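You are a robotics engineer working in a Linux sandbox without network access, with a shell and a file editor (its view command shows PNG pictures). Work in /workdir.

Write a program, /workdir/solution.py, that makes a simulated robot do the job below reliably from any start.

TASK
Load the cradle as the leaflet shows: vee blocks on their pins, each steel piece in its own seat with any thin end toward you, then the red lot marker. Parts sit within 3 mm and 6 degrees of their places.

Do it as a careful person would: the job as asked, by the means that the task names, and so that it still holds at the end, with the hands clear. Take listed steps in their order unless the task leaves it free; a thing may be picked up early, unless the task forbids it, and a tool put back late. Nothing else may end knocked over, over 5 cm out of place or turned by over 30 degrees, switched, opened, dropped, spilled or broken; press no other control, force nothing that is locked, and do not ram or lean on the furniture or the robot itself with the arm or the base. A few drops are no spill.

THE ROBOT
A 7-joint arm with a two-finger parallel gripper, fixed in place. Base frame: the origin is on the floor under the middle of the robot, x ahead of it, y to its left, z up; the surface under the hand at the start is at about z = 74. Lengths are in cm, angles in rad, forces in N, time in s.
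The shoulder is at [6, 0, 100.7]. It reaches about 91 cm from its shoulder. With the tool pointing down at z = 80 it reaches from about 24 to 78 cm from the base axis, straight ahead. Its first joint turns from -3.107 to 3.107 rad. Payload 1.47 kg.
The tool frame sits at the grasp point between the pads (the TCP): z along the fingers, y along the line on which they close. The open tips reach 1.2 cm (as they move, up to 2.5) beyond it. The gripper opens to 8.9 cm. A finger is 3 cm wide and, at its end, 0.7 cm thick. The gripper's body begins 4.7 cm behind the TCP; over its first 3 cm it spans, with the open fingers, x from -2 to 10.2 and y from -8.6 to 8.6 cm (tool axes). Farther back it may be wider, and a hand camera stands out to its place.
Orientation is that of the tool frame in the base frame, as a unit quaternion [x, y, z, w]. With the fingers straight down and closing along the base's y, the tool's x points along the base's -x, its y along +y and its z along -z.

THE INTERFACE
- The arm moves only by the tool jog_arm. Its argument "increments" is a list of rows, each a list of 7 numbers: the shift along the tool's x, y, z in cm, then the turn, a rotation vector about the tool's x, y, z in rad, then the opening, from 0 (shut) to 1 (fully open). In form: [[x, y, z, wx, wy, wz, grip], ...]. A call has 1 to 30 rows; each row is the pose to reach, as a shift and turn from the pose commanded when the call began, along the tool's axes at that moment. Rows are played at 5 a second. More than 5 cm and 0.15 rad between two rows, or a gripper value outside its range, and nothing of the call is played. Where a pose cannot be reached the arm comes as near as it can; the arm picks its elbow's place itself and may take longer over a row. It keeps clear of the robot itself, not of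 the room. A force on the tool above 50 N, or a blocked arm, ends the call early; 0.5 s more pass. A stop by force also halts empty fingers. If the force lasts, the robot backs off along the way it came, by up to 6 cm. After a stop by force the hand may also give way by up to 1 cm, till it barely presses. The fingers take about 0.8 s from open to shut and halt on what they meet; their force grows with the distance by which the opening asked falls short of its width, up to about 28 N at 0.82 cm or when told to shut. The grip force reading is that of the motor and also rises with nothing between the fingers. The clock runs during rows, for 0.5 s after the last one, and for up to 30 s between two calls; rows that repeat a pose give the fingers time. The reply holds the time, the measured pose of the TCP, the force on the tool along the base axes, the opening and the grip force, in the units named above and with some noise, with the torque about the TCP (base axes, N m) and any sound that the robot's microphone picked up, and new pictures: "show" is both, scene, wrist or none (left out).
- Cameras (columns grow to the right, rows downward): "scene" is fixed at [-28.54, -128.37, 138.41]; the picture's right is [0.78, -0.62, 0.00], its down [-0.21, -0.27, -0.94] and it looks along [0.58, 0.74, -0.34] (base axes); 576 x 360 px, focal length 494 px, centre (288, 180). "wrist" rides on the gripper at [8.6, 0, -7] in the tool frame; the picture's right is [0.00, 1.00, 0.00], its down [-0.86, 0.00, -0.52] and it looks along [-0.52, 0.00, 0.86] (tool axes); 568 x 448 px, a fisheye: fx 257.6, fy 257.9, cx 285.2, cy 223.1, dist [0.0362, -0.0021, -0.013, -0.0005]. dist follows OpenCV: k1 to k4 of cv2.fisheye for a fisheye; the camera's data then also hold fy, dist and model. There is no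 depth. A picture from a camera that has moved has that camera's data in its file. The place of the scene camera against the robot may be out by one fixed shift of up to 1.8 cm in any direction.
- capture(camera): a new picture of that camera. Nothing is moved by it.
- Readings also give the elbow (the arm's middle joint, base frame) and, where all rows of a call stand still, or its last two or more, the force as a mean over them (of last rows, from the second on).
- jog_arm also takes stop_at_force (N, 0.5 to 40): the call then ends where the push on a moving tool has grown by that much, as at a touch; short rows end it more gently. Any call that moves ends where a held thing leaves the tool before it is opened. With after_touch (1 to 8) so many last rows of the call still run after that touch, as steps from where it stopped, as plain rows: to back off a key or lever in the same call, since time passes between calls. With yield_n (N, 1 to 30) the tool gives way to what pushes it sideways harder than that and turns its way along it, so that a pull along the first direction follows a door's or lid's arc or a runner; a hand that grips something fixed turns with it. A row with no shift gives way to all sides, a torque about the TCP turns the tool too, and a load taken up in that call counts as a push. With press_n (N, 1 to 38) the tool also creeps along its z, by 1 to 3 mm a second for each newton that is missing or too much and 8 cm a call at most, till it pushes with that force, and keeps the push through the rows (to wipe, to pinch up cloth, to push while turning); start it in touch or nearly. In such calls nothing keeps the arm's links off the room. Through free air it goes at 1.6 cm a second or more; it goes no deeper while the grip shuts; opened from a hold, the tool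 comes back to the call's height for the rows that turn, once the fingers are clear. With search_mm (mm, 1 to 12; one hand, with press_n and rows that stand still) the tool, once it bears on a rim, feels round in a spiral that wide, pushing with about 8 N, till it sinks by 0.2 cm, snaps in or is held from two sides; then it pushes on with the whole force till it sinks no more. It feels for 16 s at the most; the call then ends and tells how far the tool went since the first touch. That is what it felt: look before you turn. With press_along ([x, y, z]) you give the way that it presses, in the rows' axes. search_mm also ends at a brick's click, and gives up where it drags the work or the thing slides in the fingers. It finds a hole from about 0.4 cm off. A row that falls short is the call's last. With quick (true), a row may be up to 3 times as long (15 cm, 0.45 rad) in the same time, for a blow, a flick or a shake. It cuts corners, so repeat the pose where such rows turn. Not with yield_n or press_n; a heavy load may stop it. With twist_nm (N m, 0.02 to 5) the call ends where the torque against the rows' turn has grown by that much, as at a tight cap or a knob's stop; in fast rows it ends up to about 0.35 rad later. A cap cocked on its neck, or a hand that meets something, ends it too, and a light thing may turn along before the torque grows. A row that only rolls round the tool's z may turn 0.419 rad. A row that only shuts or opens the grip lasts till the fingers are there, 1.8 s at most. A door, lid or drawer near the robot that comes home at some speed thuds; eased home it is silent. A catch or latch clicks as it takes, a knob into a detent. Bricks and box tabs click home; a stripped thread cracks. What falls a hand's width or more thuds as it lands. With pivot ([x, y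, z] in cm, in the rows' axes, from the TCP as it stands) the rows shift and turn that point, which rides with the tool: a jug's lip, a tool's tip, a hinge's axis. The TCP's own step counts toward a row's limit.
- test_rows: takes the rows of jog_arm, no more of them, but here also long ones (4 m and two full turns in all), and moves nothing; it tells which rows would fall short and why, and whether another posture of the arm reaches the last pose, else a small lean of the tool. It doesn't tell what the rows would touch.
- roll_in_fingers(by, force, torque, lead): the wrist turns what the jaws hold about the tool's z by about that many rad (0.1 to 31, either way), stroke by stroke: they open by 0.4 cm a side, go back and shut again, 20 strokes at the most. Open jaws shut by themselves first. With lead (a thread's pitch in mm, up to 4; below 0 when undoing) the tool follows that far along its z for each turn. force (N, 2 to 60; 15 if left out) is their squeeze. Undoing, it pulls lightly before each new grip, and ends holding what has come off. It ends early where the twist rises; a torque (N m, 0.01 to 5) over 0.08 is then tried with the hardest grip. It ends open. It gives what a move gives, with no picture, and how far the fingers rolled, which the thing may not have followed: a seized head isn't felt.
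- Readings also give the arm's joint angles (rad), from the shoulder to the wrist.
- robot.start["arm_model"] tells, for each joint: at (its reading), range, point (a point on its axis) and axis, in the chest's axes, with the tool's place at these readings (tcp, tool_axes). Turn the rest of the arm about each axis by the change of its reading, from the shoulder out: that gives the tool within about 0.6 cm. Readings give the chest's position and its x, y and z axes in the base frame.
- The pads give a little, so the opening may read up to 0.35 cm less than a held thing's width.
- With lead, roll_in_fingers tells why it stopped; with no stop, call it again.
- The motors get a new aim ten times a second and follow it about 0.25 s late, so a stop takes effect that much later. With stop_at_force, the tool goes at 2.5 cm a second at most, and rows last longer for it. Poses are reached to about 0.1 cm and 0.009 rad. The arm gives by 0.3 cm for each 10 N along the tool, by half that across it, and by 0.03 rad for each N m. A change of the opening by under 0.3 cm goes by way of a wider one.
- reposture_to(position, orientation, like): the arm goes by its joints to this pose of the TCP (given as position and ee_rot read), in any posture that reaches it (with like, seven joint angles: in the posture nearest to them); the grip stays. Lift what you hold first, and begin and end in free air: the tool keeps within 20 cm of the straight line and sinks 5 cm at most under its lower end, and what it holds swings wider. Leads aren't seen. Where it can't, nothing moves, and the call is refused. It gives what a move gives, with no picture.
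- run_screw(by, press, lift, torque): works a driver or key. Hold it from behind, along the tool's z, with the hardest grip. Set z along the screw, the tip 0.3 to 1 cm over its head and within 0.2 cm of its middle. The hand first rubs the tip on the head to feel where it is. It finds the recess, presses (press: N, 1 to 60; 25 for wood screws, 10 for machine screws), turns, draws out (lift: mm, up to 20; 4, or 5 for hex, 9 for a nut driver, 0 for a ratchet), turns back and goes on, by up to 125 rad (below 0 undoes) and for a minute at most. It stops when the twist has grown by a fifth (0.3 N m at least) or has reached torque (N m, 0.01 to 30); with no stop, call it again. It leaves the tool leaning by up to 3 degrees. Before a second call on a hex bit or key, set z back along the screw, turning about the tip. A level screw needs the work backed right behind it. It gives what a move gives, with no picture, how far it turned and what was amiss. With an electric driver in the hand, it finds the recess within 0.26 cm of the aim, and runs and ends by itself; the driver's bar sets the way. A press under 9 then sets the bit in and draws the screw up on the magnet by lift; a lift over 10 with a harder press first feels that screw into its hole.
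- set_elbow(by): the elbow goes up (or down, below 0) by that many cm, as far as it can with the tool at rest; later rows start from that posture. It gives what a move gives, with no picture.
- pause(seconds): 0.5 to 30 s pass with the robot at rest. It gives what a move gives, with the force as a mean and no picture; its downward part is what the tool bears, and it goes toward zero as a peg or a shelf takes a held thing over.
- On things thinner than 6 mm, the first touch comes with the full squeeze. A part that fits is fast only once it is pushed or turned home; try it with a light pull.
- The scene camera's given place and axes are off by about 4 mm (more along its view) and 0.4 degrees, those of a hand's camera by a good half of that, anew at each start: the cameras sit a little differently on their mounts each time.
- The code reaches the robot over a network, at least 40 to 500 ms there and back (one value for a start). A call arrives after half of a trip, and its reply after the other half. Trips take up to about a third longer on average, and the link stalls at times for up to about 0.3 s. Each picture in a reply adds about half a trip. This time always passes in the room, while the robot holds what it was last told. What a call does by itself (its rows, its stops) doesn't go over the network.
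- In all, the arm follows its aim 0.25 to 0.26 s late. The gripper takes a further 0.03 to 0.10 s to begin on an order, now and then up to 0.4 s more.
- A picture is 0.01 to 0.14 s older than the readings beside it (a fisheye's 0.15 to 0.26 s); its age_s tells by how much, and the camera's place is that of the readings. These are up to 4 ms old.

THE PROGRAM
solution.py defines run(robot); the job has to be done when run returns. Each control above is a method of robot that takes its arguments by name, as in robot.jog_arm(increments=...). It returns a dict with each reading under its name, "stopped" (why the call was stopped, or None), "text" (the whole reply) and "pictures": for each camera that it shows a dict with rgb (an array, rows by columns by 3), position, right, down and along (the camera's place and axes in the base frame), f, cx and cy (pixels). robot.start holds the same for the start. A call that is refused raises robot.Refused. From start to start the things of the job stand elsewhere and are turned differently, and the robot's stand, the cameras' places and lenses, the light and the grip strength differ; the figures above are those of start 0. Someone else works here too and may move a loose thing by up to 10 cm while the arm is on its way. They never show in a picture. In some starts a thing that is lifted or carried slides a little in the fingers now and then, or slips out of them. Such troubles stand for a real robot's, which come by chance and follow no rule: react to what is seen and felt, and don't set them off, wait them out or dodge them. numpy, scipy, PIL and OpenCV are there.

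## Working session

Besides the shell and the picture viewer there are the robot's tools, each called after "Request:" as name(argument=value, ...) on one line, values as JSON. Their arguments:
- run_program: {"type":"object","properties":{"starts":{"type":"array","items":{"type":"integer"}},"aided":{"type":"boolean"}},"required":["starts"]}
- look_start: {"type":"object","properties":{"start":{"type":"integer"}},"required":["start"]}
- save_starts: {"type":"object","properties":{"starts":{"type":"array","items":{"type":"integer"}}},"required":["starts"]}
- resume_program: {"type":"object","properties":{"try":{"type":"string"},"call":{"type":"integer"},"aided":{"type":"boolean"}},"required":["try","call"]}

Start 0 reads:
time: 0.0
position: [39.68, -23.81, 107.13]
ee_rot: [0.0, 1.0, 0.0, 0.0]
contact_force: [0.8, 0.2, 1.1]
wrist_torque: [-0.01, 0.0, 0.01]
opening: 8.9
grip_force: 0.2
joint angles: [-0.705, -0.227, 0.079, 1.979, 0.017, 1.388, 2.51]
elbow: [5.22, 1.36, 130.13]
chest position: [-0.01, 0.0, 100.72]
chest axes: [[1.0, 0.0004, 0.0], [-0.0004, 1.0, 0.0], [0.0, 0.0, 1.0]]
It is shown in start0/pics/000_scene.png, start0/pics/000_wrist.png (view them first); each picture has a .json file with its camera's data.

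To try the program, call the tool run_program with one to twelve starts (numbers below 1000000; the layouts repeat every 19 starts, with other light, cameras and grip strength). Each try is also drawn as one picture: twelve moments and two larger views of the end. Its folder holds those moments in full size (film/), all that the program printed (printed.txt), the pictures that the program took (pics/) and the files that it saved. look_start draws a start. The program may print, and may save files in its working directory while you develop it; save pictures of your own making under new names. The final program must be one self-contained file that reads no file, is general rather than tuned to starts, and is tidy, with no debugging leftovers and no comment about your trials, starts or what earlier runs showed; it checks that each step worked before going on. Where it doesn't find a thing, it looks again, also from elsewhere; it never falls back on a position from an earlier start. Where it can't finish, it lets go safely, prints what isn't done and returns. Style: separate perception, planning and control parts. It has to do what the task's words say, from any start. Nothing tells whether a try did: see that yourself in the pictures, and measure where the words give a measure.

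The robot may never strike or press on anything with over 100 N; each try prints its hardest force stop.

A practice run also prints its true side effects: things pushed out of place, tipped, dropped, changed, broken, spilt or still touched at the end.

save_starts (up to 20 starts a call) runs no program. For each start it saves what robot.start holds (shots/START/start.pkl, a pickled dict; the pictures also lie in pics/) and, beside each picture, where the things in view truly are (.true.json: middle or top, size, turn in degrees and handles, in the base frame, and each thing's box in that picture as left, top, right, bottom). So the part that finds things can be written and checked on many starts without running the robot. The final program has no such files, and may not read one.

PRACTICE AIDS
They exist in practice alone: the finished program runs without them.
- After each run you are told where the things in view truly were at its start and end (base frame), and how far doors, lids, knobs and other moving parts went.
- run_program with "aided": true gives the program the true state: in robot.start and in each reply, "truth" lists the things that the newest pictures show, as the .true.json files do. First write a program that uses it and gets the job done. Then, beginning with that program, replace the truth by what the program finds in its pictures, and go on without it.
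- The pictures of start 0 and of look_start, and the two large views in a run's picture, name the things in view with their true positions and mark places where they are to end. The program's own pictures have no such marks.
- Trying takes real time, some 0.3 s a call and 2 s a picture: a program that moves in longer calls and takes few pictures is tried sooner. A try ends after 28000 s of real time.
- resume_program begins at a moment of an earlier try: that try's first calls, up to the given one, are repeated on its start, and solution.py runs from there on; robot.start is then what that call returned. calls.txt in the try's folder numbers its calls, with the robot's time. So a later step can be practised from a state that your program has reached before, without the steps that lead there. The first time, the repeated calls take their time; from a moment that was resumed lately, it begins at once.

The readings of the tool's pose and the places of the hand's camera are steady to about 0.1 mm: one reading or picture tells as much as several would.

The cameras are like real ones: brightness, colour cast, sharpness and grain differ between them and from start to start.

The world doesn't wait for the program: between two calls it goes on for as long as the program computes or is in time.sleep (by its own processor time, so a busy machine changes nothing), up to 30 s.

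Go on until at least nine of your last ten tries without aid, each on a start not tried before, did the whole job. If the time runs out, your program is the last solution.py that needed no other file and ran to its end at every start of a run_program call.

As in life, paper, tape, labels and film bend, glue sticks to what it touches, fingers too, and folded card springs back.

```bash
cd /workdir; ls -laR . | head -50; cat start0/pics/*.json; nproc; free -g; python3 -c "import cv2, scipy, numpy; print(cv2.__version__, scipy.__version__, numpy.__version__)"; python3 --version
```

```text
.:
total 16
drwxr-xr-x  4 agent agent 4096 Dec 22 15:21 .
drwxr-xr-x 22 root  root  4096 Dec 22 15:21 ..
drwxr-xr-x  2 agent agent 4096 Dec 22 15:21 pics
drwxr-xr-x  3 agent agent 4096 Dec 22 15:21 start0

./pics:
total 8
drwxr-xr-x 2 agent agent 4096 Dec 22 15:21 .
drwxr-xr-x 4 agent agent 4096 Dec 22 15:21 ..

./start0:
total 12
drwxr-xr-x 3 agent agent 4096 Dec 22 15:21 .
drwxr-xr-x 4 agent agent 4096 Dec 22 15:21 ..
drwxr-xr-x 2 agent agent 4096 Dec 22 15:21 pics

./start0/pics:
total 656
drwxr-xr-x 2 agent agent   4096 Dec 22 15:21 .
drwxr-xr-x 3 agent agent   4096 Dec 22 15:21 ..
-rw-r--r-- 1 agent agent    199 Jan  1  1970 000_scene.json
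-rw-r--r-- 1 agent agent 294474 Jan  1  1970 000_scene.png
-rw-r--r-- 1 agent agent    269 Jan  1  1970 000_wrist.json
-rw-r--r-- 1 agent agent 356811 Jan  1  1970 000_wrist.png
{"position": [-28.54, -128.37, 138.41], "right": [0.7841, -0.6206, 0.0], "down": [-0.2125, -0.2685, -0.9396], "along": [0.5831, 0.7367, -0.3424], "f": 494.5, "cx": 288.0, "cy": 180.0, "age_s": 0.118}{"position": [31.2, -23.81, 114.23], "right": [-0.002, 1.0, -0.0002], "down": [0.8559, 0.0018, 0.5171], "along": [0.5171, 0.001, -0.8559], "f": 257.6, "cx": 285.2, "cy": 223.1, "fy": 257.9, "dist": [0.0362, -0.0021, -0.013, -0.0005], "model": "fisheye", "age_s": 0.203}2
               total        used        free      shared  buff/cache   available
Mem:               3           0           3           0           0           3
Swap:              0           0           0
4.12.0 1.16.1 2.3.5
Python 3.13.15
```

View /workdir/start0/pics/000_scene.png

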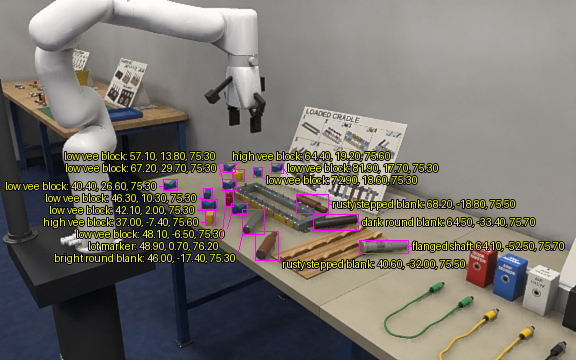

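View /workdir/start0/pics/000_wrist.png

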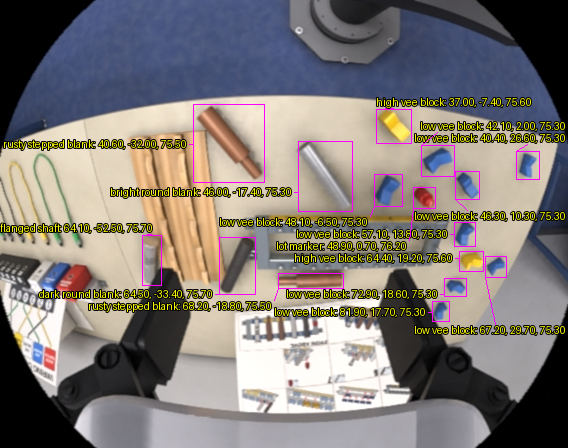

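Request:
save_starts(starts=[0,1,2,3,4,5,6,7,8,9,10,11,12,13,14,15,16,17,18])

```text
shots/0: start.pkl, pics/000_scene.true.json, pics/000_wrist.true.json
shots/1: start.pkl, pics/000_scene.true.json, pics/000_wrist.true.json
shots/2: start.pkl, pics/000_scene.true.json, pics/000_wrist.true.json
shots/3: start.pkl, pics/000_scene.true.json, pics/000_wrist.true.json
shots/4: start.pkl, pics/000_scene.true.json, pics/000_wrist.true.json
shots/5: start.pkl, pics/000_scene.true.json, pics/000_wrist.true.json
shots/6: start.pkl, pics/000_scene.true.json, pics/000_wrist.true.json
shots/7: start.pkl, pics/000_scene.true.json, pics/000_wrist.true.json
shots/8: start.pkl, pics/000_scene.true.json, pics/000_wrist.true.json
shots/9: start.pkl, pics/000_scene.true.json, pics/000_wrist.true.json
shots/10: start.pkl, pics/000_scene.true.json, pics/000_wrist.true.json
shots/11: start.pkl, pics/000_scene.true.json, pics/000_wrist.true.json
shots/12: start.pkl, pics/000_scene.true.json, pics/000_wrist.true.json
shots/13: start.pkl, pics/000_scene.true.json, pics/000_wrist.true.json
shots/14: start.pkl, pics/000_scene.true.json, pics/000_wrist.true.json
shots/15: start.pkl, pics/000_scene.true.json, pics/000_wrist.true.json
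shots/16: start.pkl, pics/000_scene.true.json, pics/000_wrist.true.json
shots/17: start.pkl, pics/000_scene.true.json, pics/000_wrist.true.json
shots/18: start.pkl, pics/000_scene.true.json, pics/000_wrist.true.json
```

Request:
look_start(start=1)

```text
time: 0.0
position: [45.82, -6.57, 109.74]
ee_rot: [-0.001, 1.0, 0.0, 0.0]
contact_force: [0.0, -1.1, 0.1]
wrist_torque: [-0.01, 0.02, 0.03]
opening: 8.89
grip_force: 0.1
joint angles: [-1.691, -0.759, 1.014, 1.88, 0.63, 1.698, 2.403]
elbow: [12.47, 17.42, 123.55]
chest position: [0.0, 0.01, 100.7]
chest axes: [[1.0, 0.0004, 0.0], [-0.0004, 1.0, 0.0], [0.0, 0.0, 1.0]]
pictures: runs/002_start1/pics/000_scene.png, runs/002_start1/pics/000_wrist.png
```

```bash
cd /workdir; ls -R shots/0 runs; cat shots/0/pics/000_wrist.true.json; echo; cat shots/0/pics/000_scene.true.json; python3 -c "
import pickle
d=pickle.load(open('shots/0/start.pkl','rb'))
for k,v in d.items():
    if k=='pictures':
        for c,p in v.items(): print(c,{a:(b if a!='rgb' else b.shape) for a,b in p.items()})
    else: print(k,v)
"
```

```text
runs:
002_start1

runs/002_start1:
pics

runs/002_start1/pics:
000_scene.json
000_scene.png
000_wrist.json
000_wrist.png

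shots/0:
pics
start.pkl

shots/0/pics:
000_scene.json
000_scene.png
000_scene.true.json
000_wrist.json
000_wrist.png
000_wrist.true.json
{"time_s": 0.0, "things": [{"name": "low vee block", "centre": [81.9, 17.7, 75.3], "size": [4.4, 2.0, 2.6], "yaw": 5.0, "tilt": 0, "foot_top_z": [74.0, 76.6], "box": [432, 301, 449, 321]}, {"name": "low vee block", "centre": [40.4, 26.6, 75.3], "size": [4.4, 2.0, 2.6], "yaw": -179.0, "tilt": 0, "foot_top_z": [74.0, 76.6], "box": [516, 151, 539, 179]}, {"name": "low vee block", "centre": [46.3, 10.3, 75.3], "size": [4.4, 2.0, 2.6], "yaw": -131.0, "tilt": 0, "foot_top_z": [74.0, 76.6], "box": [455, 171, 479, 199]}, {"name": "low vee block", "centre": [72.9, 18.6, 75.3], "size": [4.4, 2.0, 2.6], "yaw": 76.0, "tilt": 0, "foot_top_z": [74.0, 76.6], "box": [444, 278, 466, 296]}, {"name": "low vee block", "centre": [42.1, 2.0, 75.3], "size": [4.4, 2.0, 2.6], "yaw": -54.0, "tilt": 0, "foot_top_z": [74.0, 76.6], "box": [421, 145, 454, 176]}, {"name": "low vee block", "centre": [67.2, 29.7, 75.3], "size": [4.4, 2.0, 2.6], "yaw": 126.0, "tilt": 0, "foot_top_z": [74.0, 76.6], "box": [485, 256, 506, 277]}, {"name": "low vee block", "centre": [48.1, -6.5, 75.3], "size": [4.4, 2.0, 2.6], "yaw": 161.0, "tilt": 0, "foot_top_z": [74.0, 76.6], "box": [374, 174, 402, 206]}, {"name": "high vee block", "centre": [37.0, -7.4, 75.6], "size": [4.4, 2.0, 3.3], "yaw": -131.0, "tilt": 0, "foot_top_z": [74.0, 77.3], "box": [376, 109, 411, 143]}, {"name": "high vee block", "centre": [64.4, 19.2, 75.6], "size": [4.4, 2.0, 3.3], "yaw": -83.0, "tilt": 0, "foot_top_z": [74.0, 77.3], "box": [459, 251, 483, 271]}, {"name": "low vee block", "centre": [57.1, 13.8, 75.3], "size": [4.4, 2.0, 2.6], "yaw": -5.0, "tilt": 0, "foot_top_z": [74.0, 76.6], "box": [454, 222, 475, 246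]}, {"name": "lot marker", "centre": [48.9, 0.7, 76.2], "size": [2.6, 2.6, 4.4], "yaw": 173.0, "tilt": 0, "foot_top_z": [74.0, 78.4], "box": [413, 187, 435, 208]}, {"name": "dark round blank", "centre": [64.5, -33.4, 75.7], "size": [2.8, 13.0, 2.8], "yaw": -116.0, "tilt": 12, "foot_top_z": [73.7, 77.6], "box": [219, 237, 255, 294]}, {"name": "bright round blank", "centre": [46.0, -17.4, 75.3], "size": [2.6, 12.4, 2.6], "yaw": 126.0, "tilt": 0, "foot_top_z": [74.0, 76.6], "box": [298, 141, 352, 211]}, {"name": "rusty stepped blank", "centre": [68.2, -18.8, 75.5], "size": [3.0, 13.0, 3.0], "yaw": 1.0, "tilt": 0, "foot_top_z": [74.0, 77.0], "box": [278, 273, 343, 288]}, {"name": "rusty stepped blank", "centre": [40.6, -32.0, 75.5], "size": [3.0, 13.0, 3.0], "yaw": 127.0, "tilt": 15, "foot_top_z": [73.7, 77.3], "box": [193, 104, 264, 182]}, {"name": "flanged shaft", "centre": [64.1, -52.5, 75.7], "size": [3.4, 13.3, 3.4], "yaw": 67.0, "tilt": 6, "foot_top_z": [73.4, 78.0], "box": [142, 235, 161, 285]}]}
{"time_s": 0.0, "things": [{"name": "low vee block", "centre": [81.9, 17.7, 75.3], "size": [4.4, 2.0, 2.6], "yaw": 5.0, "tilt": 0, "foot_top_z": [74.0, 76.6], "box": [271, 163, 283, 173]}, {"name": "low vee block", "centre": [40.4, 26.6, 75.3], "size": [4.4, 2.0, 2.6], "yaw": -179.0, "tilt": 0, "foot_top_z": [74.0, 76.6], "box": [163, 179, 177, 190]}, {"name": "low vee block", "centre": [46.3, 10.3, 75.3], "size": [4.4, 2.0, 2.6], "yaw": -131.0, "tilt": 0, "foot_top_z": [74.0, 76.6], "box": [203, 188, 212, 200]}, {"name": "low vee block", "centre": [72.9, 18.6, 75.3], "size": [4.4, 2.0, 2.6], "yaw": 76.0, "tilt": 0, "foot_top_z": [74.0, 76.6], "box": [253, 167, 262, 177]}, {"name": "low vee block", "centre": [42.1, 2.0, 75.3], "size": [4.4, 2.0, 2.6], "yaw": -54.0, "tilt": 0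, "foot_top_z": [74.0, 76.6], "box": [201, 199, 217, 210]}, {"name": "low vee block", "centre": [67.2, 29.7, 75.3], "size": [4.4, 2.0, 2.6], "yaw": 126.0, "tilt": 0, "foot_top_z": [74.0, 76.6], "box": [223, 163, 235, 172]}, {"name": "low vee block", "centre": [48.1, -6.5, 75.3], "size": [4.4, 2.0, 2.6], "yaw": 161.0, "tilt": 0, "foot_top_z": [74.0, 76.6], "box": [231, 203, 247, 214]}, {"name": "high vee block", "centre": [37.0, -7.4, 75.6], "size": [4.4, 2.0, 3.3], "yaw": -131.0, "tilt": 0, "foot_top_z": [74.0, 77.3], "box": [205, 209, 215, 225]}, {"name": "high vee block", "centre": [64.4, 19.2, 75.6], "size": [4.4, 2.0, 3.3], "yaw": -83.0, "tilt": 0, "foot_top_z": [74.0, 77.3], "box": [232, 169, 244, 181]}, {"name": "low vee block", "centre": [57.1, 13.8, 75.3], "size": [4.4, 2.0, 2.6], "yaw": -5.0, "tilt": 0, "foot_top_z": [74.0, 76.6], "box": [222, 179, 236, 190]}, {"name": "lot marker", "centre": [48.9, 0.7, 76.2], "size": [2.6, 2.6, 4.4], "yaw": 173.0, "tilt": 0, "foot_top_z": [74.0, 78.4], "box": [225, 191, 233, 206]}, {"name": "dark round blank", "centre": [64.5, -33.4, 75.7], "size": [2.8, 13.0, 2.8], "yaw": -116.0, "tilt": 12, "foot_top_z": [73.7, 77.6], "box": [313, 214, 358, 230]}, {"name": "bright round blank", "centre": [46.0, -17.4, 75.3], "size": [2.6, 12.4, 2.6], "yaw": 126.0, "tilt": 0, "foot_top_z": [74.0, 76.6], "box": [242, 209, 264, 234]}, {"name": "rusty stepped blank", "centre": [68.2, -18.8, 75.5], "size": [3.0, 13.0, 3.0], "yaw": 1.0, "tilt": 0, "foot_top_z": [74.0, 77.0], "box": [296, 194, 328, 213]}, {"name": "rusty stepped blank", "centre": [40.6, -32.0, 75.5], "size": [3.0, 13.0, 3.0], "yaw": 127.0, "tilt": 15, "foot_top_z": [73.7, 77.3], "box": [255, 231, 278, 260]}, {"name": "flanged shaft", "centre": [64.1, -52.5, 75.7], "size": [3.4, 13.3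, 3.4], "yaw": 67.0, "tilt": 6, "foot_top_z": [73.4, 78.0], "box": [359, 240, 408, 253]}]}stopped None
text time: 0.0
position: [39.68, -23.81, 107.13]
ee_rot: [0.0, 1.0, 0.0, 0.0]
contact_force: [0.8, 0.2, 1.1]
wrist_torque: [-0.01, 0.0, 0.01]
opening: 8.9
grip_force: 0.2
joint angles: [-0.705, -0.227, 0.079, 1.979, 0.017, 1.388, 2.51]
elbow: [5.22, 1.36, 130.13]
chest position: [-0.01, 0.0, 100.72]
chest axes: [[1.0, 0.0004, 0.0], [-0.0004, 1.0, 0.0], [0.0, 0.0, 1.0]]
time 0.0
position [39.68, -23.81, 107.13]
ee_rot [0.0, 1.0, 0.0, 0.0]
contact_force [0.8, 0.2, 1.1]
wrist_torque [-0.01, 0.0, 0.01]
opening 8.9
grip_force 0.2
joint angles [-0.705, -0.227, 0.079, 1.979, 0.017, 1.388, 2.51]
elbow [5.22, 1.36, 130.13]
chest position [-0.01, 0.0, 100.72]
chest axes [[1.0, 0.0004, 0.0], [-0.0004, 1.0, 0.0], [0.0, 0.0, 1.0]]
scene {'position': array([ -28.54, -128.37,  138.41]), 'right': array([ 0.7841, -0.6206,  0.    ]), 'down': array([-0.2125, -0.2685, -0.9396]), 'along': array([ 0.5831,  0.7367, -0.3424]), 'f': 494.5, 'cx': 288.0, 'cy': 180.0, 'age_s': 0.118, 'rgb': (360, 576, 3)}
wrist {'position': array([ 31.2 , -23.81, 114.23]), 'right': array([-2.e-03,  1.e+00, -2.e-04]), 'down': array([0.8559, 0.0018, 0.5171]), 'along': array([ 0.5171,  0.001 , -0.8559]), 'f': 257.6, 'cx': 285.2, 'cy': 223.1, 'fy': 257.9, 'dist': array([ 0.0362, -0.0021, -0.013 , -0.0005]), 'model': 'fisheye', 'age_s': 0.203, 'rgb': (448, 568, 3)}
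arm_model {'at': [-0.70564, -0.22637, 0.07906, 1.97955, 0.01815, 1.38771, 2.50943], 'range': [[-3.05433, 3.05433], [-2.02458, 2.05949], [-3.05433, 3.05433], [-0.05236, 3.15905], [-3.05433, 3.05433], [-1.65806, 3.10669], [-3.05433, 3.05433]], 'point': [[6.0, 0.0, 0.0], [6.0, 0.0, 0.0], [0.99, 4.27, 28.55], [5.14, 1.27, 29.73], [33.54, -19.33, 31.11], [33.54, -19.33, 31.11], [39.68, -23.82, 21.41]], 'axis': [[0.0, 0.0, 1.0], [0.6485, 0.7612, 0.0], [-0.1709, 0.1456, 0.9745], [0.5878, 0.8088, -0.0177], [0.7935, -0.5807, -0.182], [0.5906, 0.807, 0.0001], [0.0001, 0.0, -1.0]], 'slides': [False, False, False, False, False, False, False], 'tcp': [39.68, -23.82, 6.43], 'tool_axes': [[-1.0, -0.0003, -0.0001], [-0.0003, 1.0, 0.0], [0.0001, 0.0, -1.0]]}
```

View /workdir/runs/002_start1/pics/000_wrist.png

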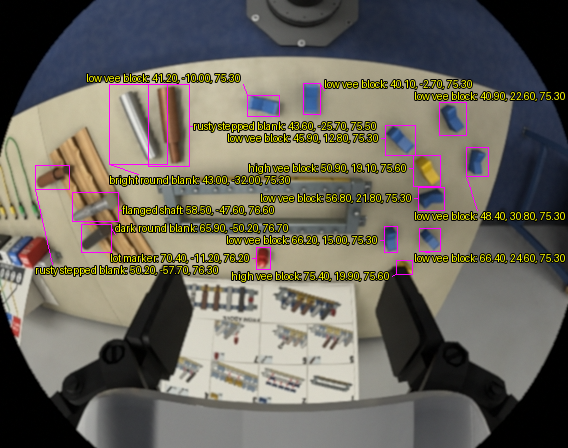

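View /workdir/runs/002_start1/pics/000_scene.png

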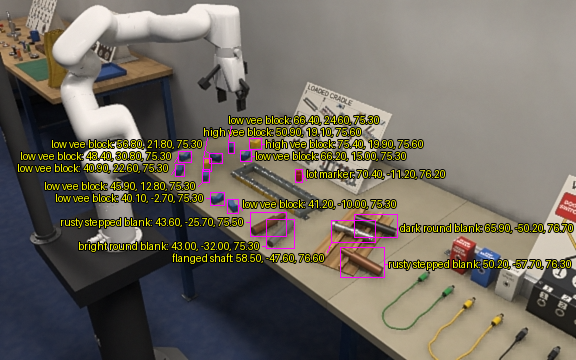

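```bash
cd /workdir; mkdir -p tmp; cat > tmp/mont.py <<'E'
import cv2, numpy as np, sys
def mont(files,cols,out,scale=1):
    ims=[cv2.imread(f) if isinstance(f,str) else f for f in files]
    ims=[cv2.resize(i,None,fx=scale,fy=scale,interpolation=cv2.INTER_CUBIC) for i in ims]
    while len(ims)%cols: ims.append(np.zeros_like(ims[0]))
    cv2.imwrite(out,np.vstack([np.hstack(ims[i:i+cols]) for i in range(0,len(ims),cols)]))
if __name__=='__main__':
    mont(sys.argv[4:],int(sys.argv[2]),sys.argv[1],float(sys.argv[3]))
E
python3 tmp/mont.py tmp/m1.png 3 1 shots/{0,1,2,3,4,5,6,7,8}/pics/000_wrist.png;python3 tmp/mont.py tmp/m2.png 3 1 shots/{9,10,11,12,13,14,15,16,17}/pics/000_wrist.png; python3 tmp/mont.py tmp/m3.png 1 3 shots/0/pics/000_wrist.png;python3 tmp/mont.py tmp/m4.png 3 1 shots/{0,1,2,3,4,5,6,7,8,9,10,11}/pics/000_scene.png
```

```text
(no output)
```

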